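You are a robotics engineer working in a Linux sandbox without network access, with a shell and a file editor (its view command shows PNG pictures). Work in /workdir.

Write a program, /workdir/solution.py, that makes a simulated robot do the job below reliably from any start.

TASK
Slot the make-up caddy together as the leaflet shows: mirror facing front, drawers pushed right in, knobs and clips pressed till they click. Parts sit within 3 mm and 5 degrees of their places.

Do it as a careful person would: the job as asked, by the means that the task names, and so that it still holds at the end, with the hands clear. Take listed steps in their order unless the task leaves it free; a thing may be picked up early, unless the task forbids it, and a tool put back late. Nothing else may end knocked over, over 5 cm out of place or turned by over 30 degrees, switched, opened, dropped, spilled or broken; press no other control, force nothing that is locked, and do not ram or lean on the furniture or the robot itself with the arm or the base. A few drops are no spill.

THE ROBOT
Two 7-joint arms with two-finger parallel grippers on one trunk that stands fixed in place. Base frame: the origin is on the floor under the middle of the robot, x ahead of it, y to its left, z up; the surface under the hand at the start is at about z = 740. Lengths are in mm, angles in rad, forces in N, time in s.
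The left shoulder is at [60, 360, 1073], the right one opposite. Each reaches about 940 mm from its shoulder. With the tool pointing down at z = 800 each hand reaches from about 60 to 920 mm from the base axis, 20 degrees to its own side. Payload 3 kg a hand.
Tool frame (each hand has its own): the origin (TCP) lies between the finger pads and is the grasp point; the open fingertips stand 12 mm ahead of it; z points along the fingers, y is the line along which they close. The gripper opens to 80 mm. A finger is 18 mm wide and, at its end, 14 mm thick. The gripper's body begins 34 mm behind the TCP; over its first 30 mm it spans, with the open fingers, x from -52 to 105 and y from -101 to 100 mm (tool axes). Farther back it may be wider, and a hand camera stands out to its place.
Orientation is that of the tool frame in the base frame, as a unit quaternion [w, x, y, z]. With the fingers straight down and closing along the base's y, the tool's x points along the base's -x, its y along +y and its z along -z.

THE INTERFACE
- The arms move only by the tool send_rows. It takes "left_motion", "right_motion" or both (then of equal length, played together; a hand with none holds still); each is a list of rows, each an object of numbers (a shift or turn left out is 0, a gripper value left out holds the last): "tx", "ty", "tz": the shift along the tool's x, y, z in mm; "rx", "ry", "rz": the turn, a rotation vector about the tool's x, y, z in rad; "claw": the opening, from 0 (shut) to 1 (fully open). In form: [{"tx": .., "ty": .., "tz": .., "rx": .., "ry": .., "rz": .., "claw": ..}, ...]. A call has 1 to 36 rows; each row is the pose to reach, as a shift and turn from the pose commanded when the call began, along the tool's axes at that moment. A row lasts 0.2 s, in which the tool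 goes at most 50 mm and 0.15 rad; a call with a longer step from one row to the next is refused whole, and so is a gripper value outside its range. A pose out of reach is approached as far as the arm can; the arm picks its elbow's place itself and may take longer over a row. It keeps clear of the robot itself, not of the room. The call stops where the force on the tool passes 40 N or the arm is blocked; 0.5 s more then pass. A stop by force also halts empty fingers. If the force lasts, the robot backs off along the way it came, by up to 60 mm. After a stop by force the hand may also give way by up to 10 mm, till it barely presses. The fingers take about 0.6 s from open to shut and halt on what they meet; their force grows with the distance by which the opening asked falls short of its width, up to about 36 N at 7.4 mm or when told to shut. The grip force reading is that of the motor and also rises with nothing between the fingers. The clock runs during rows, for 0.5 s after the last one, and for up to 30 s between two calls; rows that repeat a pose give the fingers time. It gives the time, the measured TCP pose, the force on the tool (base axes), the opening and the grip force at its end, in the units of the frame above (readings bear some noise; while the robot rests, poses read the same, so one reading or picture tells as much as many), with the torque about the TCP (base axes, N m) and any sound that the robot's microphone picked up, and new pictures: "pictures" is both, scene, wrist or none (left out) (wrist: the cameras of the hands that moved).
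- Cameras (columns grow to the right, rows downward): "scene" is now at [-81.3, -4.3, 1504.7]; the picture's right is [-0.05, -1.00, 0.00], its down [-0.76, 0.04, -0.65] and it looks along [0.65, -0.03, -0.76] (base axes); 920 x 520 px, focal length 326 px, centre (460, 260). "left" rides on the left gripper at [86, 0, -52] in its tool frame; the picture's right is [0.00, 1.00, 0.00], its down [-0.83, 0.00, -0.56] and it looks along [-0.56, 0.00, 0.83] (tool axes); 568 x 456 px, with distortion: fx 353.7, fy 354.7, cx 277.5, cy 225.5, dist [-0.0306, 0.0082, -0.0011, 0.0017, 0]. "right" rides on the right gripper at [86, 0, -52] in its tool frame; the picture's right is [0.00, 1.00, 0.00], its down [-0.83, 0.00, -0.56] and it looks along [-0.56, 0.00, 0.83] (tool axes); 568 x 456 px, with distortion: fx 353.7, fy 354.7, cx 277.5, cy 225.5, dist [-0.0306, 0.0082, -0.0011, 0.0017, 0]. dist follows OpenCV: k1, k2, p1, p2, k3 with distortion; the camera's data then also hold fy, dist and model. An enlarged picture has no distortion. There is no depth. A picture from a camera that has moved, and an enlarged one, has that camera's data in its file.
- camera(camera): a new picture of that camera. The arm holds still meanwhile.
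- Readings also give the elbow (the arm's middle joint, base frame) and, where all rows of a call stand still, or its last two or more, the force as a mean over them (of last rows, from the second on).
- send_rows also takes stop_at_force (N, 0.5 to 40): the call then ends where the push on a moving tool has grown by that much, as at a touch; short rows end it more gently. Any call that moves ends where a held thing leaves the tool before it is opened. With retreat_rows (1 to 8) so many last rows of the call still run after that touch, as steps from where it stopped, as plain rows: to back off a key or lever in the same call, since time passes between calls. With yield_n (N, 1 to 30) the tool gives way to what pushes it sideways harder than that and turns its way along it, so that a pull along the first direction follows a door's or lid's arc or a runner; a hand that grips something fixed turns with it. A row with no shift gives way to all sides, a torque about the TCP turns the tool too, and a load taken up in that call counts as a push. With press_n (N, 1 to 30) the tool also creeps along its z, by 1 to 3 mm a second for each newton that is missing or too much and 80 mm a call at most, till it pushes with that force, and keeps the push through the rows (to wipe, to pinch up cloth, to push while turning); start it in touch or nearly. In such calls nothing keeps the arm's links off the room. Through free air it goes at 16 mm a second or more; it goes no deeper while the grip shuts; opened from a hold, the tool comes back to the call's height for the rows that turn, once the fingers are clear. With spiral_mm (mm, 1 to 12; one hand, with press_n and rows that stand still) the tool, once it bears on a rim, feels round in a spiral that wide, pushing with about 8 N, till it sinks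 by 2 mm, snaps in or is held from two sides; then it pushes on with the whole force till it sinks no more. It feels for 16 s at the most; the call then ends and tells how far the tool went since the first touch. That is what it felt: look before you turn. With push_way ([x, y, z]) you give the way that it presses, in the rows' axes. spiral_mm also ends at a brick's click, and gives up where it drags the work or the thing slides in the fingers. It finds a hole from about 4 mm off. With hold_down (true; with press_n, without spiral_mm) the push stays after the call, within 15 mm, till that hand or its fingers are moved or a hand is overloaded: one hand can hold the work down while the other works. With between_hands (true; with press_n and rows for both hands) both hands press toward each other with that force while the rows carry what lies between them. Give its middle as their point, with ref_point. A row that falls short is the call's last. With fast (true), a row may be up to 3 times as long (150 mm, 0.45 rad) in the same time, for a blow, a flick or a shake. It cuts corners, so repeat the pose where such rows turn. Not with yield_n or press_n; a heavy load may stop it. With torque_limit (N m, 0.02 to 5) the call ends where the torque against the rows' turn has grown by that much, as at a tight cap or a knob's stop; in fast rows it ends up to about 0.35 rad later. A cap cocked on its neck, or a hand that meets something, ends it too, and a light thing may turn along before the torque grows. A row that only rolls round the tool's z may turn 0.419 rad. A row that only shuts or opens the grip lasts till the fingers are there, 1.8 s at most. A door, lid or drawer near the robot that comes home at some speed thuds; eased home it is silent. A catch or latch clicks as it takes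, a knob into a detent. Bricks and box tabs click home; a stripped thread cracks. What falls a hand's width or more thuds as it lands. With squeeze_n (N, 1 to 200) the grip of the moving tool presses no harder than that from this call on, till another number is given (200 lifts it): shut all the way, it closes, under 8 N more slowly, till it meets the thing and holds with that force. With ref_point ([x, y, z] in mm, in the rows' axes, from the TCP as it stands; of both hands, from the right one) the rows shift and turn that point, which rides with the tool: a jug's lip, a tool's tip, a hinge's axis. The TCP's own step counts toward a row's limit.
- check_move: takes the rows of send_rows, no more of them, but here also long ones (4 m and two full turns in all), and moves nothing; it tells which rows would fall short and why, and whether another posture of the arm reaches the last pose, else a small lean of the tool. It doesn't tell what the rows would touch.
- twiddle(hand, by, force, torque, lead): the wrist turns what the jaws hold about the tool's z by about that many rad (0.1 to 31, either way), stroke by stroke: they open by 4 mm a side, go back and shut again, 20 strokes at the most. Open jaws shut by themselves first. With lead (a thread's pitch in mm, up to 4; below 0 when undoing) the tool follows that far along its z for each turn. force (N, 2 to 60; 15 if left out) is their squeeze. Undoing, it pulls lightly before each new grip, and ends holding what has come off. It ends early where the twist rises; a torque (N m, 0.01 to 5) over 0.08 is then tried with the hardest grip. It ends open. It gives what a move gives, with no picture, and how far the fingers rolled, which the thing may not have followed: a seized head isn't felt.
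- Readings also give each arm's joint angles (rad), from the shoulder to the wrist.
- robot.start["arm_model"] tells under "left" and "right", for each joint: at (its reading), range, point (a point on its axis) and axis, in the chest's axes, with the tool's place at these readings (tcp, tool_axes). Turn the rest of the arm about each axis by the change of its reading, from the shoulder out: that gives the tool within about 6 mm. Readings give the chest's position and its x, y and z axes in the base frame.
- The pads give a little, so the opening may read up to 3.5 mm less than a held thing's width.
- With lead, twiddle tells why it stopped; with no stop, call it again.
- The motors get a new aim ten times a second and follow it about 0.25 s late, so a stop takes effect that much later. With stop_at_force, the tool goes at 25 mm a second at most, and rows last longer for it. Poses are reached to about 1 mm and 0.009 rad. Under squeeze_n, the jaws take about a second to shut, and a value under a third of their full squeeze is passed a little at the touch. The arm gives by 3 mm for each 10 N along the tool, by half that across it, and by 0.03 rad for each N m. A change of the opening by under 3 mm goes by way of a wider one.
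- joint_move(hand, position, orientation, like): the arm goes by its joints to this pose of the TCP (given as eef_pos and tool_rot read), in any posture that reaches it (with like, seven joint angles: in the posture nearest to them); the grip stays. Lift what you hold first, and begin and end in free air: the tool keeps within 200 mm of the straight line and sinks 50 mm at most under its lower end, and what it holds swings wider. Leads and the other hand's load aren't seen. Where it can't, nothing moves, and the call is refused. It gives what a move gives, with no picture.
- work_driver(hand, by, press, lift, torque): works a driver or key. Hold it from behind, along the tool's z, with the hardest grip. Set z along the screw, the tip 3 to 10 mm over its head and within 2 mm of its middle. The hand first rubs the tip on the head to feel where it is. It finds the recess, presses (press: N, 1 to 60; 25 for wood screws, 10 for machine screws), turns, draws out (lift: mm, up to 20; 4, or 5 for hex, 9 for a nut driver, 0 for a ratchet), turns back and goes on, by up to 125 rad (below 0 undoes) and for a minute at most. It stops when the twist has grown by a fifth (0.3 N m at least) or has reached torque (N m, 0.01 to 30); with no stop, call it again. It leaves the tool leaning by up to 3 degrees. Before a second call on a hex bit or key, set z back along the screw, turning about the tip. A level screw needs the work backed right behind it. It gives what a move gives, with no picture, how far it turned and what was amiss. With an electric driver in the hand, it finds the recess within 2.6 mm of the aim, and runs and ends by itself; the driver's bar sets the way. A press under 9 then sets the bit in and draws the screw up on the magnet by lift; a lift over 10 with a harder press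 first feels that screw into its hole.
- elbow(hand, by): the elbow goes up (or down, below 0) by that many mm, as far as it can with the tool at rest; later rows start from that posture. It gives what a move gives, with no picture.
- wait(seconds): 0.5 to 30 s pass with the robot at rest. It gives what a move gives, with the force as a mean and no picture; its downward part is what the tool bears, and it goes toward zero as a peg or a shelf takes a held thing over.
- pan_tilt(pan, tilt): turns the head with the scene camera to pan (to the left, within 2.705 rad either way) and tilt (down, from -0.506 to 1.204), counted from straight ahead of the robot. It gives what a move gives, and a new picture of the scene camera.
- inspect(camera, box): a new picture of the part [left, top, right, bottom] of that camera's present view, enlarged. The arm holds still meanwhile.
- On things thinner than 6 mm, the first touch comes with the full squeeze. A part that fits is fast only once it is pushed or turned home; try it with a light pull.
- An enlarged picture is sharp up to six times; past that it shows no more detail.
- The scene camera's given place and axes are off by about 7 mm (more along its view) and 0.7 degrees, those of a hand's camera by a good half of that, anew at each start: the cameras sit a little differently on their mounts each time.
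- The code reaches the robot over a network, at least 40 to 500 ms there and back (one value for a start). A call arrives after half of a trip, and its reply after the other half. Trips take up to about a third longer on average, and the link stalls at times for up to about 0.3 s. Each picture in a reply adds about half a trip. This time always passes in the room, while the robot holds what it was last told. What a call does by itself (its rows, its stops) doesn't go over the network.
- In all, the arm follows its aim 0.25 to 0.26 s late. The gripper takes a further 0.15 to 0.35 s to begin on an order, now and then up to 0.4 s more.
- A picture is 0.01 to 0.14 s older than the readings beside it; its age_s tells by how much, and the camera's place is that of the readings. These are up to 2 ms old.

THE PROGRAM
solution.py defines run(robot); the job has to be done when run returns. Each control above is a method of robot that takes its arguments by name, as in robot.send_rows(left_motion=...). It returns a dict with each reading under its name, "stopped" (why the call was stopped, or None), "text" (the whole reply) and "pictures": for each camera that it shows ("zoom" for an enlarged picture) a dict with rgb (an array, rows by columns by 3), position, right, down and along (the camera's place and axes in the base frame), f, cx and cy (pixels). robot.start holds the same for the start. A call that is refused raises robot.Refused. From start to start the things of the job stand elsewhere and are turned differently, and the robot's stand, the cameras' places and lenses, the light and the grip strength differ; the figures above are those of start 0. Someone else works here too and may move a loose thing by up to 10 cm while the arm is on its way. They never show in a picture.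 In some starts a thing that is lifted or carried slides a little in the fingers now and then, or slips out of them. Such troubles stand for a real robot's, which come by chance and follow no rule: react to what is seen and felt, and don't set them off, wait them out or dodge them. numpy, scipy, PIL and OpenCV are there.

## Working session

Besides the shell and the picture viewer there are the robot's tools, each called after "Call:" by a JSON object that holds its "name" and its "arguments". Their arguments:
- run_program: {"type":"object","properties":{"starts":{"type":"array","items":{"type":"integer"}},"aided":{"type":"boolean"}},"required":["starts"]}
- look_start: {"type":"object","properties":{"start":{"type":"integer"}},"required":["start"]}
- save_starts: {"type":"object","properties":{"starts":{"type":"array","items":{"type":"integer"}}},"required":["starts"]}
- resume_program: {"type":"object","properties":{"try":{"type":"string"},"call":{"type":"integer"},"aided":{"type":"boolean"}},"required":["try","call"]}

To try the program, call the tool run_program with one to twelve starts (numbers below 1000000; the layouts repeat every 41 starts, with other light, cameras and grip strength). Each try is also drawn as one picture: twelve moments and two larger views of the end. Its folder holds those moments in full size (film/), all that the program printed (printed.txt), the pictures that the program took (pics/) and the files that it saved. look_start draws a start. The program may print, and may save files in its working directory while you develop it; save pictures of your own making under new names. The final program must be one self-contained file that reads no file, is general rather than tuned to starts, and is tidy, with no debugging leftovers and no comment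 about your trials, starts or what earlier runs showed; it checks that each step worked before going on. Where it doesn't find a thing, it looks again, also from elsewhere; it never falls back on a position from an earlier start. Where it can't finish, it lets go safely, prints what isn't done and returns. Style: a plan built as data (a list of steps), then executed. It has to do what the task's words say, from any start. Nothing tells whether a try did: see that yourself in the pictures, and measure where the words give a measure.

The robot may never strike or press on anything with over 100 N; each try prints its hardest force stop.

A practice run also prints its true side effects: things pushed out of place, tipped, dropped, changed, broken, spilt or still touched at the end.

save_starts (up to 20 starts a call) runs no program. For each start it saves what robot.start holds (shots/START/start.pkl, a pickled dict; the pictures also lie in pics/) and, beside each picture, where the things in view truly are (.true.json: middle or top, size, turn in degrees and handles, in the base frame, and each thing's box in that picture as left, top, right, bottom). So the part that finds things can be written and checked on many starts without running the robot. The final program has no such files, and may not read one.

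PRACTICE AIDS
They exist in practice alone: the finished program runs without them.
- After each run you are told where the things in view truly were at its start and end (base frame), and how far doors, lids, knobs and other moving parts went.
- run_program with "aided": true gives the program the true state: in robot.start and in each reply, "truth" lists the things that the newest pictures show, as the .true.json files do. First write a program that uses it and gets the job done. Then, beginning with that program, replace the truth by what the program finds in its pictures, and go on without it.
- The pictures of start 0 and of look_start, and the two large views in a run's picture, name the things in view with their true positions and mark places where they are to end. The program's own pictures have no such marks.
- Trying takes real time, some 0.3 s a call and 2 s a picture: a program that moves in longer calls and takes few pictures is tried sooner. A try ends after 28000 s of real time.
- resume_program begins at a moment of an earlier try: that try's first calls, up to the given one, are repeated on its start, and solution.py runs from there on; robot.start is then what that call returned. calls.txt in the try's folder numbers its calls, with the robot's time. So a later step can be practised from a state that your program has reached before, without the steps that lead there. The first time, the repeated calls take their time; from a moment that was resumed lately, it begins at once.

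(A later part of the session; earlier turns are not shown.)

View /workdir/pics/m1.png

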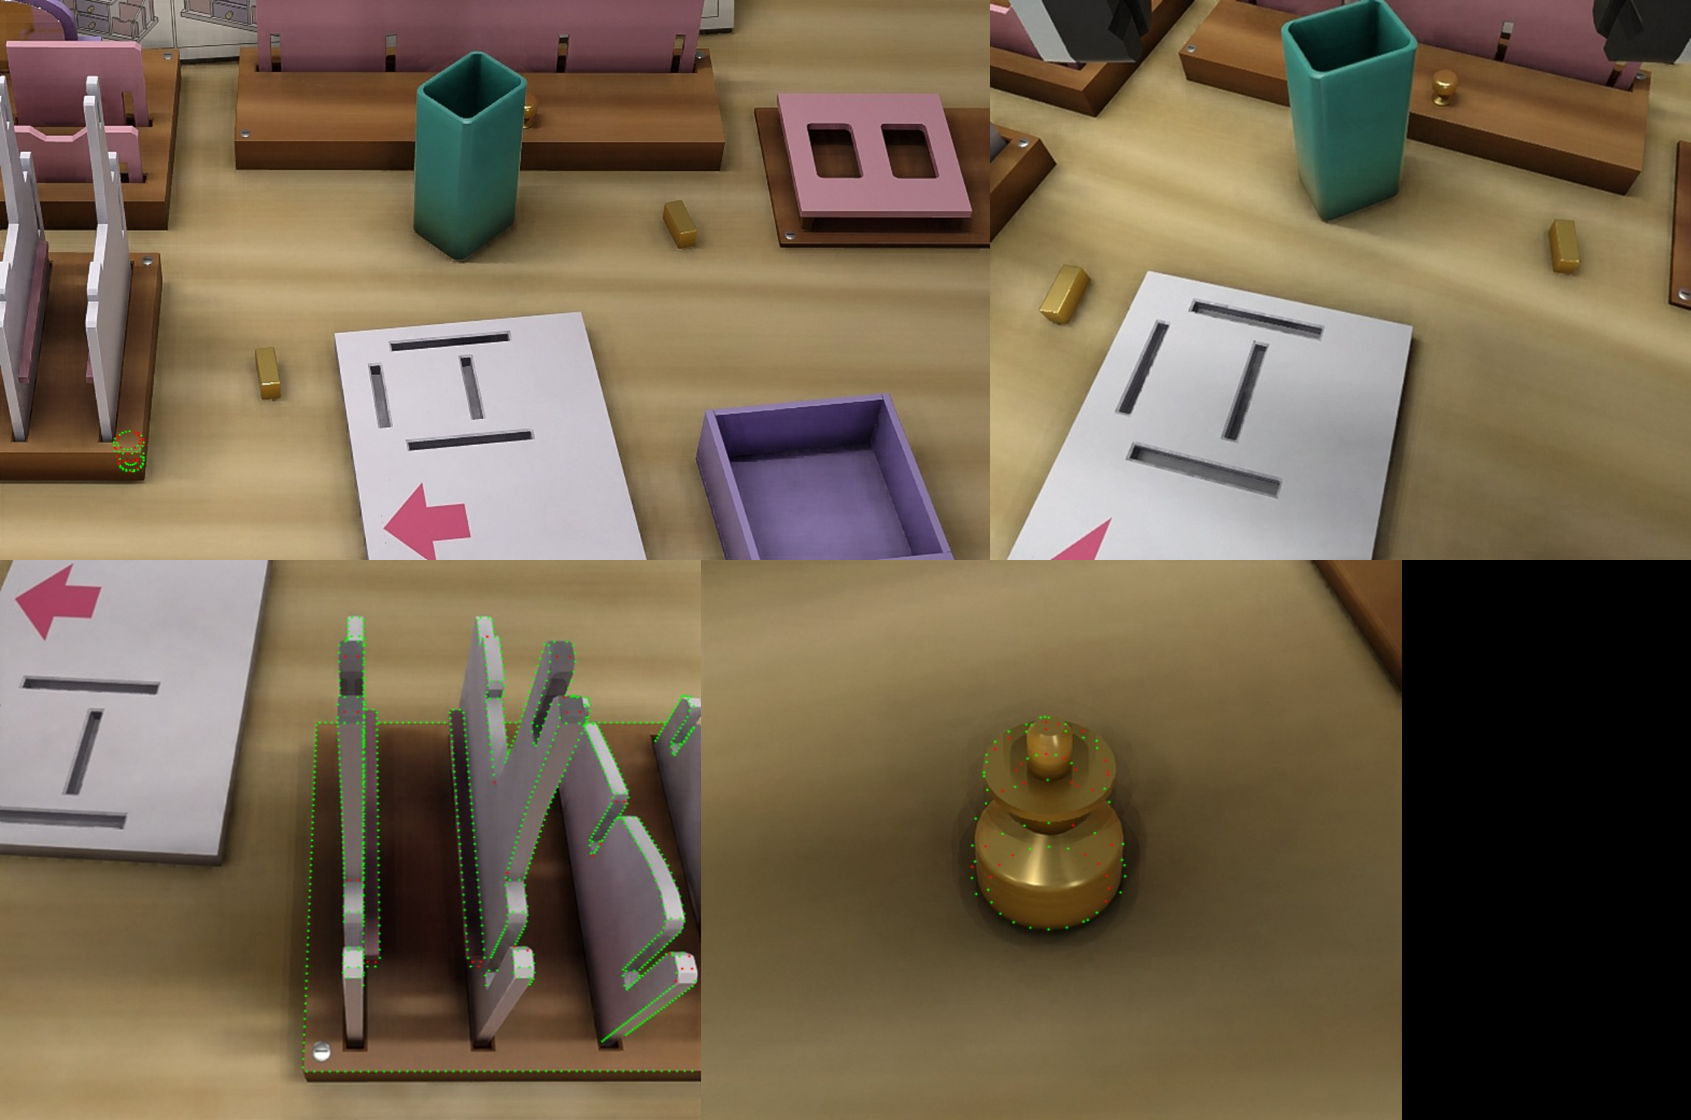

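```bash
cd /workdir; ls; wc -l src/*.py; cat src/10_frames.py src/20_shapes.py
```

```text
dev
pics
runs
shots
solution.py
src
src_bak_2000
start0
  112 src/10_frames.py
  353 src/20_shapes.py
  307 src/30_vision.py
  262 src/40_arms.py
  184 src/50_bench.py
  110 src/60_survey.py
  112 src/70_take.py
   63 src/75_turn.py
  144 src/77_room.py
  240 src/80_set.py
  157 src/90_plan.py
 2044 total
"""Slots the make-up caddy together with two arms.

Every part has a small solid model. The models are fitted to the edges in the
camera pictures, and the same models tell which grasps, views and paths are free.
Lengths are in mm, forces in N, and angles in degrees unless they are joint angles.
The caddy's frame has x to the right as seen from its front, y to its rear and
z = 0 on top of its base.
"""
import copy
import itertools
from contextlib import contextmanager
from dataclasses import dataclass, replace

import cv2
import numpy as np
from scipy.optimize import least_squares
from scipy.spatial.transform import Rotation


class Trouble(Exception):
    """A step did not go as planned."""


class Refusal(Trouble):
    """The robot would not make a move."""


class Dropped(Trouble):
    """A part has slipped out of the fingers."""


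# ---------------------------------------------------------------------- frames

def frame(x=0., y=0., z=0., rx=0., ry=0., rz=0.):
    """A 4x4 pose, turned about the fixed x, y and z axes in that order."""
    pose = np.eye(4)
    pose[:3, :3] = Rotation.from_euler('xyz', [rx, ry, rz], degrees=True).as_matrix()
    pose[:3, 3] = x, y, z
    return pose


def unit(v):
    v = np.asarray(v, float)
    return v / np.maximum(np.linalg.norm(v, axis=-1, keepdims=True), 1e-12)


def aim(origin, z_axis, y_axis):
    """The pose at origin with the given z axis, and its y axis nearest to the given one."""
    z = unit(z_axis)
    x = unit(np.cross(y_axis, z))
    pose = np.eye(4)
    pose[:3] = np.column_stack([x, np.cross(z, x), z, origin])
    return pose


def inv(pose):
    return np.linalg.inv(pose)


def place(pose, points):
    """Points of a frame (or of each of several frames) in the frame's parent."""
    return np.asarray(points, float) @ np.swapaxes(pose[..., :3, :3], -1, -2) + (
        pose[:3, 3] if pose.ndim == 2 else pose[..., None, :3, 3])


def twist(step):
    """The pose (or poses) for a shift and a rotation vector in degrees."""
    step = np.asarray(step, float)
    pose = np.broadcast_to(np.eye(4), step.shape[:-1] + (4, 4)).copy()
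    pose[..., :3, :3] = Rotation.from_rotvec(step[..., 3:], degrees=True).as_matrix()
    pose[..., :3, 3] = step[..., :3]
    return pose


def untwist(pose):
    turn = Rotation.from_matrix(pose[..., :3, :3]).as_rotvec(degrees=True)
    return np.concatenate([pose[..., :3, 3], turn], axis=-1)


def gap(a, b):
    """Distance and angle between two poses."""
    step = untwist(inv(a) @ b)
    return np.linalg.norm(step[:3]), np.linalg.norm(step[3:])


def between(a, b, mm, degrees=10.):
    """Poses on the straight way from a (left out) to b, in steps of at most that size."""
    length, angle = gap(a, b)
    count = int(max(1, np.ceil(length / mm), np.ceil(angle / degrees)))
    return a @ twist(np.arange(1, count + 1)[:, None] / count * untwist(inv(a) @ b))


def shifted(pose, by):
    """The pose moved along its parent's axes."""
    return frame(*by) @ pose


def raised(pose, by):
    return shifted(pose, (0, 0, by))


def heading(pose):
    return np.degrees(np.arctan2(pose[1, 0], pose[0, 0]))


def backed(tool, by):
    """The tool's pose drawn back along its fingers."""
    return tool @ frame(z=-by)


def padded(points, margin):
    return np.vstack([points + margin * step for step in np.r_[np.eye(3), -np.eye(3)]])


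# ---------------------------------------------------------------------- solids

def rectangle(x0, x1, y0, y1, cut=0.):
    """The corners of a rectangle, anticlockwise; cut takes that much off each corner."""
    if not cut:
        return [(x0, y0), (x1, y0), (x1, y1), (x0, y1)]
    return [(x0, y0 + cut), (x0 + cut, y0), (x1 - cut, y0), (x1, y0 + cut),
            (x1, y1 - cut), (x1 - cut, y1), (x0 + cut, y1), (x0, y1 - cut)]


def rounded(x0, x1, y0, y1, radius):
    corners = [(x1 - radius, y1 - radius), (x0 + radius, y1 - radius),
               (x0 + radius, y0 + radius), (x1 - radius, y0 + radius)]
    return [(x + radius * np.cos(a), y + radius * np.sin(a)) for k, (x, y) in enumerate(corners)
            for a in np.radians(90 * k + np.linspace(0, 90, 5))]


def spaced(a, b, step):
    """Points spread evenly between a and b, half a step off both."""
    count = max(1, int(round(np.linalg.norm(np.subtract(b, a)) / step)))
    return np.add(a, (np.arange(count)[:, None] + .5) / count * np.subtract(b, a))


def thinned(items, most):
    return items[np.linspace(0, len(items) - 1, min(most, len(items))).astype(int)]


class Outline:
    """A polygon (anticlockwise) with holes, and a map of the distance to it."""
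    CELL = .25

    def __init__(self, outer, holes=()):
        self.loops = [np.array(outer, float)] + [np.array(hole, float)[::-1] for hole in holes]
        self.low, self.high = self.loops[0].min(0), self.loops[0].max(0)
        self.map = None
        self.plain = not holes and len(outer) == 4 and all(
            (np.isin(corner, [self.low, self.high])).all() for corner in self.loops[0])
        if not self.plain:
            columns, rows = np.ceil((self.high - self.low + 20) / self.CELL).astype(int)
            inside = np.zeros((rows, columns), np.uint8)
            cv2.fillPoly(inside, [np.int32((loop - self.low + 10) / self.CELL * 16) for loop in self.loops],
                         1, shift=4)
            within = cv2.distanceTransform(inside, cv2.DIST_L2, 5)
            without = cv2.distanceTransform(1 - inside, cv2.DIST_L2, 5)
            self.map = (without - within + inside) * self.CELL

    def distance(self, xy):
        if self.plain:
            return box_distance(np.maximum(self.low - xy, xy - self.high))
        near = np.clip(xy, self.low - 9, self.high + 9)
        cell = ((near - self.low + 10) / self.CELL + .5).astype(int)
        value, beyond = self.map[cell[..., 1], cell[..., 0]], np.linalg.norm(xy - near, axis=-1)
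        return np.where(beyond > 0, np.sqrt(value ** 2 + beyond ** 2 + 18 * beyond), value)

    def sides(self):
        """Each side's two ends, its outward normal and that of the side before it."""
        for loop in self.loops:
            ends = np.roll(loop, -1, 0)
            normals = unit((ends - loop)[:, ::-1] * [1, -1])
            yield from zip(loop, ends, normals, np.roll(normals, 1, 0))


def box_distance(excess):
    """Signed distance to a box, from how far a point lies outside it along each axis."""
    return np.linalg.norm(np.maximum(excess, 0), axis=-1) + np.minimum(excess.max(-1), 0)


def edge(a, b, one, other, hollow=False):
    """Samples of an edge: place, direction, the two faces' normals, is it sharp, is it hollow."""
    rest = np.r_[unit(np.subtract(b, a)), one, other, np.dot(one, other) < .8 or one is other, hollow]
    return [np.r_[point, rest] for point in spaced(a, b, 2.5)]


class Prism:
    """An outline drawn out along the z axis of the given pose."""

    def __init__(self, outer, z0, z1, holes=(), pose=np.eye(4)):
        self.outline, self.z0, self.z1 = Outline(outer, holes), z0, z1
        self.pose, self.back = pose, inv(pose)
        self.low, self.high = np.r_[self.outline.low, z0], np.r_[self.outline.high, z1]

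    def distance(self, local):
        along = np.maximum(self.z0 - local[..., 2], local[..., 2] - self.z1)
        return box_distance(np.stack([self.outline.distance(local[..., :2]), along], -1))

    def edges(self):
        rows = []
        for a, b, normal, before in self.outline.sides():
            for z, face in ((self.z0, (0, 0, -1)), (self.z1, (0, 0, 1))):
                rows += edge((*a, z), (*b, z), (*normal, 0), face)
            hollow = before[0] * normal[1] < before[1] * normal[0]
            rows += edge((*a, self.z0), (*a, self.z1), (*normal, 0), (*before, 0), hollow)
        return rows

    def skin(self, step):
        rim = np.vstack([np.vstack([a, spaced(a, b, step)]) for a, b, _, _ in self.outline.sides()])
        grid = np.stack(np.meshgrid(*[spaced([a], [b], step)[:, 0] for a, b in
                                      zip(self.outline.low, self.outline.high)]), -1).reshape(-1, 2)
        grid = grid[self.outline.distance(grid) < 0]
        levels = np.linspace(self.z0, self.z1, int(np.ceil((self.z1 - self.z0) / step)) + 1)
        layers = [(rim, z) for z in levels] + [(grid, self.z0), (grid, self.z1)]
        return np.vstack([np.c_[xy, np.full(len(xy), z)] for xy, z in layers])


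class Turned:
    """A profile of (radius, z), from the bottom up, spun about the z axis."""
    pose = back = np.eye(4)

    def __init__(self, profile):
        self.profile = np.array(profile, float)
        self.outline = Outline(np.vstack([self.profile, self.profile[::-1] * [-1, 1]]))
        (radius, z1), z0 = self.outline.high, self.outline.low[1]
        self.low, self.high = np.array([-radius, -radius, z0]), np.array([radius, radius, z1])

    def distance(self, local):
        return self.outline.distance(np.stack([np.hypot(local[..., 0], local[..., 1]), local[..., 2]], -1))

    def edges(self):
        def spun(rz, angle):
            return np.array([rz[0] * np.cos(angle), rz[0] * np.sin(angle), rz[1]])
        rows, half = [], np.pi / 20
        for a, b, normal, before in list(self.outline.sides())[:len(self.profile)]:
            hollow = before[0] * normal[1] < before[1] * normal[0]
            for angle in np.arange(20) * 2 * half:
                rows += edge(spun(a / [np.cos(half), 1], angle - half), spun(a / [np.cos(half), 1], angle + half),
                             spun(normal, angle), spun(before, angle), hollow)
                if b[0] > 0 and abs(normal[0]) > .3:
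                    rows += edge(spun(a, angle), spun(b, angle), spun(normal, angle - half), spun(normal, angle + half))
        return rows

    def skin(self, step):
        rz = np.vstack([self.profile] + [spaced(a, b, step) for a, b in zip(self.profile, self.profile[1:])])
        return np.vstack([np.c_[rz[:, :1] * [np.cos(a), np.sin(a)], rz[:, 1]] for a in np.arange(12) * np.pi / 6])


class Balls:
    pose = back = np.eye(4)

    def __init__(self, centres, radii):
        self.centres, self.radii = centres, radii
        self.low, self.high = (centres - radii[:, None]).min(0), (centres + radii[:, None]).max(0)

    def distance(self, local):
        return (np.linalg.norm(local[..., None, :] - self.centres, axis=-1) - self.radii).min(-1)


UPRIGHT = frame(rx=90)      # lays an outline into the x-z plane; its z is then the part's -y


def block(x0, x1, y0, y1, z0, z1):
    return Prism(rectangle(x0, x1, y0, y1), z0, z1)


def board(outline, thickness=5.):
    return Prism(outline, -thickness / 2, thickness / 2, pose=UPRIGHT)


def marking(loop, z, pose=np.eye(4)):
    """The edges of something drawn on, or cut into, a face that looks along the pose's z."""
    face = pose[:3, 2]
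    corners = place(pose, [(*xy, z) for xy in loop])
    return [row for a, b in zip(corners, np.roll(corners, -1, 0)) for row in edge(a, b, face, face)]


class Shape:
    """Solids and markings that make up one rigid thing. rests are the ways in which it lies on the table,
    each a pose and the range of turns about the vertical that look different."""

    def __init__(self, colour, solids, markings=(), rests=(), step=4.):
        self.colour, self.solids, self.rests = colour, solids, rests
        corners = np.vstack([place(s.pose, list(itertools.product(*zip(s.low, s.high)))) for s in solids])
        self.low, self.high = corners.min(0), corners.max(0)
        self.middle, self.size = (self.low + self.high) / 2, np.linalg.norm(self.high - self.low)
        self.edges, self.skin = np.zeros((0, 14)), None
        if step:
            self.skin = np.vstack([place(s.pose, s.skin(step)) for s in solids])
        if colour:
            tables = [np.array(rows) for rows in markings]
            for solid in solids:
                table = np.array(solid.edges())
                table[:, :12] = (table[:, :12].reshape(-1, 4, 3) @ solid.pose[:3, :3].T).reshape(-1, 12)
                table[:, :3] += solid.pose[:3, 3]
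                tables.append(table)
            self.edges = np.vstack(tables)

    def nearness(self, points, within):
        """The distance from each point to the shape, capped at within."""
        result = np.full(len(points), float(within))
        near = np.flatnonzero(((points > self.low - within) & (points < self.high + within)).all(1))
        for solid in self.solids if len(near) else ():
            result[near] = np.minimum(result[near], solid.distance(place(solid.back, points[near])))
        return result

    def hides(self, points, eye):
        """Which of the points the shape hides from an eye at that place."""
        hidden = np.zeros(len(points), bool)
        for solid in self.solids:
            start = place(solid.back, points)
            way = unit(place(solid.back, eye) - start) + 1e-9
            a, b = (solid.low - start) / way, (solid.high - start) / way
            enter = np.maximum(np.minimum(a, b).max(1), 0)
            leave = np.minimum(np.maximum(a, b).min(1), np.linalg.norm(place(solid.back, eye) - start, axis=1))
            cross = np.flatnonzero(leave > enter + .3)
            if len(cross):
                along = enter[cross, None] + (leave - enter)[cross, None] * np.linspace(.02, .98, 24)
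                depth = solid.distance(start[cross, None] + along[..., None] * way[cross, None])
                hidden[cross[depth.min(1) < -.2]] = True
        return hidden


class Body:
    """A shape somewhere in the room, by itself or riding on a parent."""

    def __init__(self, name, shape, pose=None, parent=None):
        self.name, self.shape, self.parent, self.local = name, shape, parent, pose
        self.last_seen = None

    @property
    def pose(self):
        return self.local if self.parent is None else self.parent.pose @ self.local

    @pose.setter
    def pose(self, pose):
        self.local = pose if self.parent is None else inv(self.parent.pose) @ pose

    @property
    def known(self):
        return self.local is not None and getattr(self.parent, 'known', True)

    @property
    def middle(self):
        return place(self.pose, self.shape.middle)

    @property
    def points(self):
        return place(self.pose, thinned(self.shape.skin, 400))

    def ride_on(self, parent):
        pose, self.parent = self.pose, parent
        self.pose = pose

    def lose(self):
        if self.known:
            self.last_seen = self.pose
        self.parent = self.local = None


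def room_for(points, poses, obstacles, within):
    """How near the points, carried to each of the poses, come to the obstacles, up to within."""
    reach = np.linalg.norm(points, axis=1).max() + within
    result = np.full(len(poses), float(within))
    for body in obstacles:
        local = inv(body.pose) @ poses
        near = np.flatnonzero(body.shape.nearness(local[:, :3, 3], reach) < reach)
        if len(near):
            found = body.shape.nearness(place(local[near], points).reshape(-1, 3), within)
            result[near] = np.minimum(result[near], found.reshape(len(near), -1).min(1))
    return result


# ---------------------------------------------------------------------- the kit

def tab(x0, x1):
    return [(x0, 0), (x0, -5), (x0 + 1.5, -7.5), (x1 - 1.5, -7.5), (x1, -5), (x1, 0)]


def notch(x, mouth, end, half=2.9):
    """A notch with a flared mouth, as met on the way anticlockwise round a board."""
    s = 1 if end < mouth else -1
    side = [(half + 2, mouth), (half, mouth - 4 * s), (half, end)]
    return [(x + s * dx, z) for dx, z in side] + [(x - s * dx, z) for dx, z in side[::-1]]


def post_wall(rail_side):
    outline = [(-58, 0), *tab(-36, 24), (58, 0), (58, 87), (56, 89), *notch(47, 89, 42), (33.6, 89),
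               (29.8, 125), (29.8, 159), (28.3, 160.5), *notch(20, 160.5, 138), (11.3, 160.5), (9.8, 159),
               (9.8, 125), (6, 89), (-24, 89), (-24, 93.5), (-25.5, 95.8), (-42.5, 95.8), (-44, 93.5),
               (-44, 89), (-56, 89), (-58, 87)]
    return Shape('white', [board(outline), block(-50, 42, *sorted([2.5 * rail_side, 7.5 * rail_side]), 38.8, 43.8)])


def pocket_board(top_line, notch_top):
    return Shape('pink', [board([(-36, 0), *tab(-26, 14), *notch(26, 0, notch_top), (36, 0), *top_line])])


def arch(half, shoulder, top):
    return [(half * np.cos(a), shoulder + (top - shoulder) * np.sin(a)) for a in np.linspace(0, np.pi, 17)]


ARROW = [(-10, -15), (10, -15), (10, -33), (25, -33), (0, -55), (-25, -33), (-10, -33)]
BASE = Shape('white', [block(-126, 126, -64, 64, -12, 0)], [marking(ARROW, 0)], [(frame(z=12), 360)])
RIGHT_POST_WALL, LEFT_POST_WALL = post_wall(1), post_wall(-1)
SIDE_WALL = Shape('white', [board([
    (-58, 0), *tab(-36, 24), (58, 0), (58, 80), (55, 84), *notch(47, 84, 41.5), (35, 84), (25, 80.5),
    (4.9, 67), *notch(0, 66, 31.5)[1:-1], (-4.9, 64), (-20, 58),
    (-41.1, 48), *notch(-46, 46, 21.5)[1:-1], (-50.9, 45), (-55, 45), (-58, 42)])])
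BACK_BOARD = Shape('pink', [board([
    (-123.5, 0), *[p for x in (-113.5, -48.5, 48.5, 113.5) for p in notch(x, 0, 42.5)],
    (123.5, 0), (123.5, 81), (120.5, 84), (-120.5, 84), (-123.5, 81)])])
DIVIDER = pocket_board([(36, 61), (33, 64), (-36, 64)], 32.4)
POCKET_FRONT = pocket_board([(36, 41), (33, 44), (9.5, 44), (1, 37), (-13.5, 37), (-21.5, 44), (-36, 44)], 22.4)
SHELF = Shape('pink', [Prism(rectangle(-45.5, 45.5, -47.5, 47.5), 0, 5,
                             [rounded(8, 33, -22, 22, 3), rounded(-33, -8, -22, 22, 3)])],
              rests=[(frame(z=16), 180), (frame(), 180)])
WINDOW_BOARD = Shape('white', [Prism(
    [(-60, -50.75), (60, -50.75), (60, 11), (45.5, 11), (45.5, 50.75), (-45.5, 50.75), (-45.5, 11), (-60, 11)], 0, 5,
    [rounded(-27, 27, -29, 31, 3), rectangle(45.7, 51.3, -37.3, -16.7), rectangle(-51.3, -45.7, -37.3, -16.7)])],
    rests=[(frame(z=16), 360), (frame(), 360)])
DRAWER = Shape('purple', [Prism(rectangle(-45, 45, -50, 50), 0, 37, [rectangle(-41.5, 41.5, -45, 46.5)]),
                          block(-41.5, 41.5, -45, 46.5, 0, 3)],
               [marking(rectangle(-3.2, 3.2, 15.3, 21.7), 50, UPRIGHT)], [(frame(), 360)])
MIRROR = Shape('purple', [board([
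    (-42.3, 7), (-35.3, 0), (35.3, 0), (42.3, 7), (42.3, 26), (56, 26), (56, 38), (42.3, 38),
    *arch(42.3, 46, 74), (-42.3, 38), (-56, 38), (-56, 26), (-42.3, 26)])],
    [marking([(-36, 16.5), (36, 16.5), *arch(36, 45, 67)], 3, UPRIGHT)])
KNOB = Shape('brass', [Turned([(1.3, -6), (2, -4.5), (2, 0), (6, 0), (6, 1), (3, 1.2), (3, 6.5), (7, 9),
                               (7, 14.5), (5.5, 16)])], step=2,
             rests=[(frame(z=22), 1), (frame(z=16, rx=180), 1), (frame(z=6.5, ry=88), 360)])
CLIP = Shape('brass', [block(-12.5, 12.5, -5, 5, 0, 12.5)], rests=[(frame(), 180)], step=2)
CUP = Shape('teal', [Prism(rounded(-24, 24, -19, 19, 6), 0, 100, [rounded(-21, 21, -16, 16, 3)])],
            rests=[(frame(), 180)])
CUP_BERTH = Shape(None, [block(-36, 36, -31, 31, 0, 112)], step=0)      # the cup tips easily


def rack(length, width):
    return Shape('brown', [block(-length / 2, length / 2, -width / 2, width / 2, 0, 22)], step=8)


STAND = Shape('brown', [block(-54, 54, -123, 123, 0, 3)], step=8)

# The racks are screwed down together. Their frame lies on the table under the back board,
# with x away from the robot. Each rack is listed with the parts that stand in it.
RACKS = [
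    ('wall rack', rack(134, 160), frame(-215, 250), [
        ('right post wall', RIGHT_POST_WALL, frame(0, -63, 13.5)), ('left post wall', LEFT_POST_WALL, frame(0, -21, 13.5)),
        ('right side wall', SIDE_WALL, frame(0, 21, 13.5)), ('left side wall', SIDE_WALL, frame(0, 63, 13.5))]),
    ('pocket rack', rack(126, 194), frame(-47, 267), [
        ('right pocket front', POCKET_FRONT, frame(-45, -48, 13.5, rz=-90)),
        ('left pocket front', POCKET_FRONT, frame(-45, 48, 13.5, rz=90)),
        ('right divider', DIVIDER, frame(0, -48, 13.5, rz=-90)), ('left divider', DIVIDER, frame(0, 48, 13.5, rz=90)),
        ('mirror', MIRROR, frame(44, 0, 6, rz=-90))]),
    ('back rack', rack(80, 270), frame(-22, 0), [('back board', BACK_BOARD, frame(22, 0, 6, rz=-90))]),
    ('stand', STAND, frame(-67, -284), [])]

# What the hands keep away from, in the racks' frame.
SURROUNDINGS = [
    ('table', block(-580, 400, -490, 1500, -60, 0)),
    ('room wall', block(-900, 600, -700, -490, -700, 1200)),
    ('leaflet', Prism([(24, 0), (400, 0), (400, 260), (173, 260)], -1200, 260, pose=UPRIGHT)),
    ('other things', block(-330, 400, 545, 1500, 0, 90))]
WORK_AREA = (-575, 20), (-485, 520)
```

```bash
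cd /workdir; cat src/30_vision.py
```

```text
# ---------------------------------------------------------------------- seeing

# log(red / green) and log(blue / green) of each material
TINTS = {'white': (.04, .03), 'table': (.13, -.32), 'pink': (.40, .06), 'purple': (.16, .34),
         'teal': (-.55, -.10), 'brown': (.40, -.52), 'brass': (.22, -.75)}
DIRECTIONS = 8
VIEW_PLAY = (.25, .25, .25, .04, .04, .04)


class View:
    """An undistorted picture with its camera's pose (x right, y down, z ahead)."""

    def __init__(self, picture, pose, screens=(), cast=(0, 0)):
        self.pose, self.screens = pose, screens
        self.focal, self.centre = picture['f'], np.array([picture['cx'], picture['cy']])
        self.rgb = picture['rgb']
        self.image = cv2.GaussianBlur(self.rgb.astype(np.float32), (0, 0), .9)
        self.size = np.array(self.image.shape[1::-1])
        logs = np.log(self.image + 2)
        self.tint = logs[..., [0, 2]] - logs[..., [1]] - np.float32(cast)
        self.material = np.argmin([((self.tint - np.float32(t)) ** 2).sum(-1) for t in TINTS.values()], 0)
        self.edge_maps = {}

    def project(self, points):
        """Pixels and depths of points in the room."""
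        local = place(inv(self.pose), points)
        depth = np.maximum(local[..., 2], 1.)
        return local[..., :2] / depth[..., None] * self.focal + self.centre, depth

    def holds(self, pixels, border=4):
        return ((pixels >= border) & (pixels < self.size - border)).all(-1)

    def look_up(self, image, pixels, *layer):
        cell = np.clip(pixels + .5, 0, self.size - 1).astype(int)
        return image[(*layer, cell[..., 1], cell[..., 0])]

    def on_level(self, pixels, z):
        """Where the rays through the pixels meet the level z."""
        flat = (np.asarray(pixels, float) - self.centre) / self.focal
        rays = np.concatenate([flat, np.ones_like(flat[..., :1])], -1) @ self.pose[:3, :3].T
        return self.pose[:3, 3] + rays * (z - self.pose[2, 3]) / np.minimum(rays[..., 2:], -1e-3)

    def mask(self, colour):
        return (self.material == list(TINTS).index(colour)) & (self.image.max(-1) > 22)

    def edge_map(self, colour):
        """For each direction, how many pixels it is to the next such edge beside that colour."""
        if colour not in self.edge_maps:
            logs = np.log(self.image + 25)
            dx, dy = (np.int16(cv2.Sobel(logs, cv2.CV_32F, *d) * 250) for d in ((1, 0), (0, 1)))
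            edges = (cv2.Canny(dx, dy, 22, 45, L2gradient=True) > 0) & (
                cv2.dilate(np.uint8(self.mask(colour)), np.ones((7, 7))) > 0)
            dx, dy = np.float32(dx), np.float32(dy)
            across = np.arctan2(2 * (dx * dy).sum(-1), (dx * dx - dy * dy).sum(-1)) / (2 * np.pi) * DIRECTIONS
            off = [abs((across - k + DIRECTIONS / 2) % DIRECTIONS - DIRECTIONS / 2) for k in range(DIRECTIONS)]
            self.edge_maps[colour] = np.stack([
                cv2.distanceTransform(np.uint8(~(edges & (o < 1))), cv2.DIST_L2, 3) for o in off])
        return self.edge_maps[colour]

    def across(self, points, directions):
        """Pixels, depths, and the normals in the picture, of edge samples."""
        pixels, depth = self.project(points)
        along = unit(self.project(points + directions * .1)[0] - pixels)
        return pixels, depth, along[:, ::-1] * [-1, 1]

    def nearest_edge(self, pixels, normals, reach):
        """How far along its normal each pixel's likeliest edge is, and how clear it is (0 to 1)."""
        steps = np.arange(-np.ceil(reach) - 1.5, np.ceil(reach) + 1.6, .5)
        profile = 0
        for aside in (-1.5, 0, 1.5):
            at = np.float32((pixels + aside * normals[:, ::-1] * [1, -1])[:, None] + steps[:, None] * normals[:, None])
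            profile = profile + cv2.remap(self.image, at, None, cv2.INTER_CUBIC, borderMode=cv2.BORDER_REPLICATE) / 3
        slope = np.linalg.norm(profile[:, 2:] - profile[:, :-2], axis=2)
        slope /= .02 * profile.mean((1, 2))[:, None] + 1.2
        before, here, after, steps = slope[:, :-2], slope[:, 1:-1], slope[:, 2:], steps[2:-2]
        clear = here ** 2 / (here ** 2 + 1) * ((here >= before) & (here >= after) & (here > .5))
        best = (np.arange(len(pixels)), (clear * here ** .25 * np.exp(-(steps / reach) ** 2)).argmax(1))
        bend = np.minimum(before[best] - 2 * here[best] + after[best], -1e-6)
        return steps[best[1]] + .25 * np.clip((before[best] - after[best]) / bend, -2, 2), clear[best]

    def unhidden(self, points, scene):
        seen = self.holds(self.project(points)[0])
        return seen & ~hidden_from(self.pose[:3, 3], points, [*scene, *self.screens], seen)

    def edges_of(self, bodies, scene):
        """Places and directions of the bodies' edges that the picture should show."""
        found = []
        for body in bodies:
            table, pose = body.shape.edges, body.pose
            sight = unit(place(inv(pose), self.pose[:3, 3]) - table[:, :3])
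            least, most = np.sort([(table[:, k:k + 3] * sight).sum(1) for k in (6, 9)], 0)
            shown = np.where(table[:, 12] > 0, most > .18, (most > 0) & (least <= 0))
            shown &= ((least > 0) | (table[:, 13] == 0)) & (abs((table[:, 3:6] * sight).sum(1)) < .95)
            found.append(np.c_[place(pose, table[shown, :3]), table[shown, 3:6] @ pose[:3, :3].T])
        found = np.vstack(found)
        found = found[self.unhidden(found[:, :3], scene)]
        return found[:, :3], found[:, 3:]

    def skin_of(self, bodies, scene):
        """Points on the bodies that the picture should show, and the number of each one's material."""
        points = [body.points for body in bodies]
        kinds = np.repeat([list(TINTS).index(body.shape.colour) for body in bodies], [len(p) for p in points])
        seen = self.unhidden(np.vstack(points), scene)
        return np.vstack(points)[seen], kinds[seen]


def hidden_from(eye, points, bodies, asked=True):
    hidden = np.zeros(len(points), bool)
    for body in bodies:
        rest, back = np.flatnonzero(asked & ~hidden), inv(body.pose)
        if len(rest):
            hidden[rest] = body.shape.hides(place(back, points[rest]), place(back, eye))
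    return hidden


class Guess:
    """Bodies that move as one with the first, and how far off (mm, degrees) they may be along an anchor's axes."""

    def __init__(self, bodies, spread, anchor=None):
        self.bodies, self.spread = bodies, np.array(spread, float)
        self.anchor = frame(*bodies[0].middle) if anchor is None else anchor
        self.first = [body.pose for body in bodies]
        self.step, self.support, self.seen = np.zeros(6), 0., 0

    def motion(self, step):
        return self.anchor @ twist(step) @ inv(self.anchor)

    def settle_at(self, step):
        self.step = step
        for body, pose in zip(self.bodies, self.first):
            body.pose = self.motion(step) @ pose


def search(guess, views, scene, tries=600, rounds=6):
    """Moves a guess to where edges and colours match best within its spread, and returns that match."""
    clues = []
    for view in views:
        points, directions = (thinned(part, 220) for part in view.edges_of(guess.bodies, scene))
        if len(points) > 5:
            normals = view.across(points, directions)[2]
            kinds = np.round(np.arctan2(normals[:, 1], normals[:, 0]) / np.pi * DIRECTIONS).astype(int) % DIRECTIONS
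            skin, materials = (thinned(part, 80) for part in view.skin_of(guess.bodies, scene))
            maps = [view.edge_map(colour) for colour in {body.shape.colour for body in guess.bodies}]
            clues.append((view, points, kinds, np.bincount(kinds)[kinds] ** -.5, np.min(maps, 0), skin, materials))
    if not clues:
        return 0.

    def match(steps, tolerance):
        motions, total = guess.motion(steps) @ inv(guess.motion(guess.step)), 0
        for view, points, kinds, weights, edge_map, skin, materials in clues:
            pixels, depth = view.project(place(motions, points))
            off = view.look_up(edge_map, pixels, kinds) / np.maximum(tolerance * view.focal / depth, 1.2)
            total = total + np.where(view.holds(pixels), 1 / (1 + off ** 2), .3) @ weights / weights.sum()
            if len(skin):
                total += .4 * (view.look_up(view.material, view.project(place(motions, skin))[0]) == materials).mean(1)
        return total / len(clues) - .004 * ((steps / guess.spread) ** 2).sum(1)

    dice = np.random.default_rng(0)
    best, spread = guess.step[None], guess.spread
    tolerance = max(.35 * spread[:3].max(), .6)
    for _ in range(rounds):
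        steps = np.vstack([best, best[dice.integers(len(best), size=tries)] + dice.normal(size=(tries, 6)) * spread])
        scores = match(steps, tolerance)
        best = steps[np.argsort(-scores)[:tries // 30]]
        spread, tolerance = spread * .55, max(tolerance * .6, .4)
    guess.settle_at(best[0])
    return scores.max()


def refine(guesses, views, scene):
    """Fits the guesses to the edges in all views at once; each view may be a little off as well."""
    spreads = np.array([guess.spread for guess in guesses] + [VIEW_PLAY] * len(views))
    state = np.array([guess.step for guess in guesses] + [np.zeros(6)] * len(views))
    first = [view.pose for view in views]

    def pull(gradient, points, pose):
        turn = np.cross(points - pose[:3, 3], gradient) * np.radians(1)
        return np.c_[gradient @ pose[:3, :3], turn @ pose[:3, :3]]

    for reach in (4, 3, 2, 1.5):
        rows = []
        for (v, view), (g, guess) in itertools.product(enumerate(views), enumerate(guesses)):
            points, directions = view.edges_of(guess.bodies, scene)
            if not len(points):
                continue
            pixels, depth, normals = view.across(points, directions)
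            offset, clear = view.nearest_edge(pixels, normals, reach)
            slant = ((pixels - view.centre) * normals).sum(1)
            gradient = np.c_[normals * view.focal, -slant] @ view.pose[:3, :3].T / depth[:, None]
            jacobian = np.zeros((len(points), *state.shape))
            jacobian[:, g] = pull(gradient, points, guess.anchor @ frame(*guess.step[:3]))
            jacobian[:, len(guesses) + v] = -pull(gradient, points, view.pose)
            noise = np.hypot(.4, .15 * view.focal / depth)
            rows.append((jacobian.reshape(len(points), -1) / noise[:, None], offset / noise, clear,
                         np.full(len(points), g)))
        if not rows:
            break
        jacobian, offset, clear, owner = (np.concatenate(part) for part in zip(*rows))
        change, prior = np.zeros(state.size), spreads.ravel() ** -2.
        for slack in (reach, reach / 2, 1, 1):
            weight = .5 * clear / (1 + ((offset - jacobian @ change) / max(slack, 1)) ** 2)
            change = np.linalg.solve((jacobian.T * weight) @ jacobian + np.diag(prior),
                                     jacobian.T @ (weight * offset) - prior * state.ravel())
        state += change.reshape(state.shape)
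        agrees = (clear > .3) & (abs(offset - jacobian @ change) < 2)
        for g, guess in enumerate(guesses):
            guess.settle_at(state[g])
            guess.seen = int((owner == g).sum())
            guess.support = agrees[owner == g].sum() / max(guess.seen, 8)
        for view, pose, step in zip(views, first, state[len(guesses):]):
            view.pose = pose @ twist(step)
    for view, pose in zip(views, first):
        view.pose = pose


def fit(guesses, views, scene):
    for guess in guesses:
        search(guess, views, scene)
    refine(guesses, views, scene)
    return min(guess.support for guess in guesses)


def track(bodies, spread, widening, views, scene, anchor=None):
    """Fits bodies right where they should be, or farther off if they clearly suit the pictures better there."""
    fits = []
    for factor, bonus in ((None, .12), (1, .08), (widening, 0)):
        guess = Guess(bodies, spread * (1 if factor is None else np.array(factor)), anchor)
        (refine if factor is None else fit)([guess], views, scene)
        fits.append((guess.support + bonus, guess, guess.step))
        guess.settle_at(np.zeros(6))
        if guess.support > .78:
            break
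    _, guess, step = max(fits, key=lambda result: result[0])
    guess.settle_at(step)
    return guess.support


def match_template(view, bodies, poses, allowed=None, most=240):
    """How well the picture's colours suit the bodies, with the first of them at each of the poses."""
    back = inv(bodies[0].pose)
    points = thinned(np.vstack([place(back, body.points) for body in bodies]), most)
    kinds = thinned(np.concatenate([[list(TINTS).index(b.shape.colour)] * len(b.points) for b in bodies]), most)
    material = view.material if allowed is None else np.where(allowed, view.material, -1)
    scores = []
    for some in np.array_split(poses, len(poses) // 2000 + 1):
        pixels = view.project(place(some, points))[0]
        scores.append(((view.look_up(material, pixels) == kinds) & view.holds(pixels, 0)).mean(1))
    return np.concatenate(scores)


def colour_match(view, body, allowed, scene):
    """How much of the body shows its colour, times how much of that colour round it the body explains."""
    skin = view.skin_of([body], scene)[0]
    around = view.project(padded(body.points, 4))[0]
    pixels = thinned(np.argwhere(allowed)[:, ::-1], 20000)
    hull = cv2.fillConvexPoly(np.zeros(allowed.shape, np.uint8), cv2.convexHull(np.int32(around)), 1)
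    pixels = thinned(pixels[view.look_up(hull, pixels) > 0], 400)
    if len(skin) < 10 or not len(pixels):
        return 0.
    explained = hidden_from(view.pose[:3, 3], view.on_level(pixels, body.points[:, 2].min() - 1), [body])
    return min(view.look_up(allowed, view.project(skin)[0]).mean() + .15, 1) * min(explained.mean() + .15, 1)


def find(group, view, others, level, inside):
    """Looks for the group's first body, at rest, among those pixels of its colour that the others don't explain.
    level is the table's; inside tells where to look at all. Returns how sure it is and the body's pose."""
    body, eye, before = group[0], view.pose[:3, 3], group[0].local
    shape = body.shape
    pixels = np.argwhere(view.mask(shape.colour)[::2, ::2])[:, ::-1] * 2
    alike = [other for other in others if other.shape.colour == shape.colour]
    pixels = pixels[~hidden_from(eye, view.on_level(pixels, level), alike + list(view.screens))]
    seeds = []
    for rest, turns in shape.rests:
        middle = place(rest, shape.middle)
        spots = view.on_level(pixels, level + middle[2])
        free = inside(spots)
        free &= ~hidden_from(eye, spots, others, free)
        allowed = np.zeros(view.material.shape, np.uint8)
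        allowed[pixels[free, 1], pixels[free, 0]] = 1
        allowed = cv2.morphologyEx(cv2.dilate(allowed, np.ones((3, 3))), cv2.MORPH_OPEN, np.ones((4, 4)))
        closed = np.argwhere(cv2.morphologyEx(allowed, cv2.MORPH_CLOSE, np.ones((41, 41))))
        if len(closed) < 20:
            continue
        spots = view.on_level(closed[np.random.default_rng(0).integers(len(closed), size=700), ::-1], level + middle[2])
        shifts = twist(np.c_[spots - [0, 0, middle[2]], np.zeros_like(spots)])
        poses = np.concatenate([shifts @ frame(rz=turn) @ frame(*-middle[:2]) @ rest for turn in range(0, turns, 12)])
        body.pose = poses[0]
        scores = match_template(view, [body], poses, allowed > 0, 80)
        for _ in range(8):
            seed = poses[scores.argmax()]
            if scores.max() > .4:
                seeds.append((seed, allowed > 0))
            apart = untwist(inv(seed) @ poses)
            scores[(np.linalg.norm(apart[:, :3], axis=1) < shape.size / 4) & (np.linalg.norm(apart[:, 3:], axis=1) < 30)] = 0
    best = 0., None
    for seed, allowed in seeds:
        body.pose = seed
        doubt = min(shape.size / 10, 6)
        guess = Guess(group, (doubt, doubt, .6, .5, .5, 5))
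        search(guess, [view], others + group, tries=240, rounds=5)
        refine([guess], [view], others + group)
        quality = guess.support * colour_match(view, body, allowed, others)
        best = max(best, (quality, body.pose), key=lambda result: result[0])
    body.local = before
    return best
```

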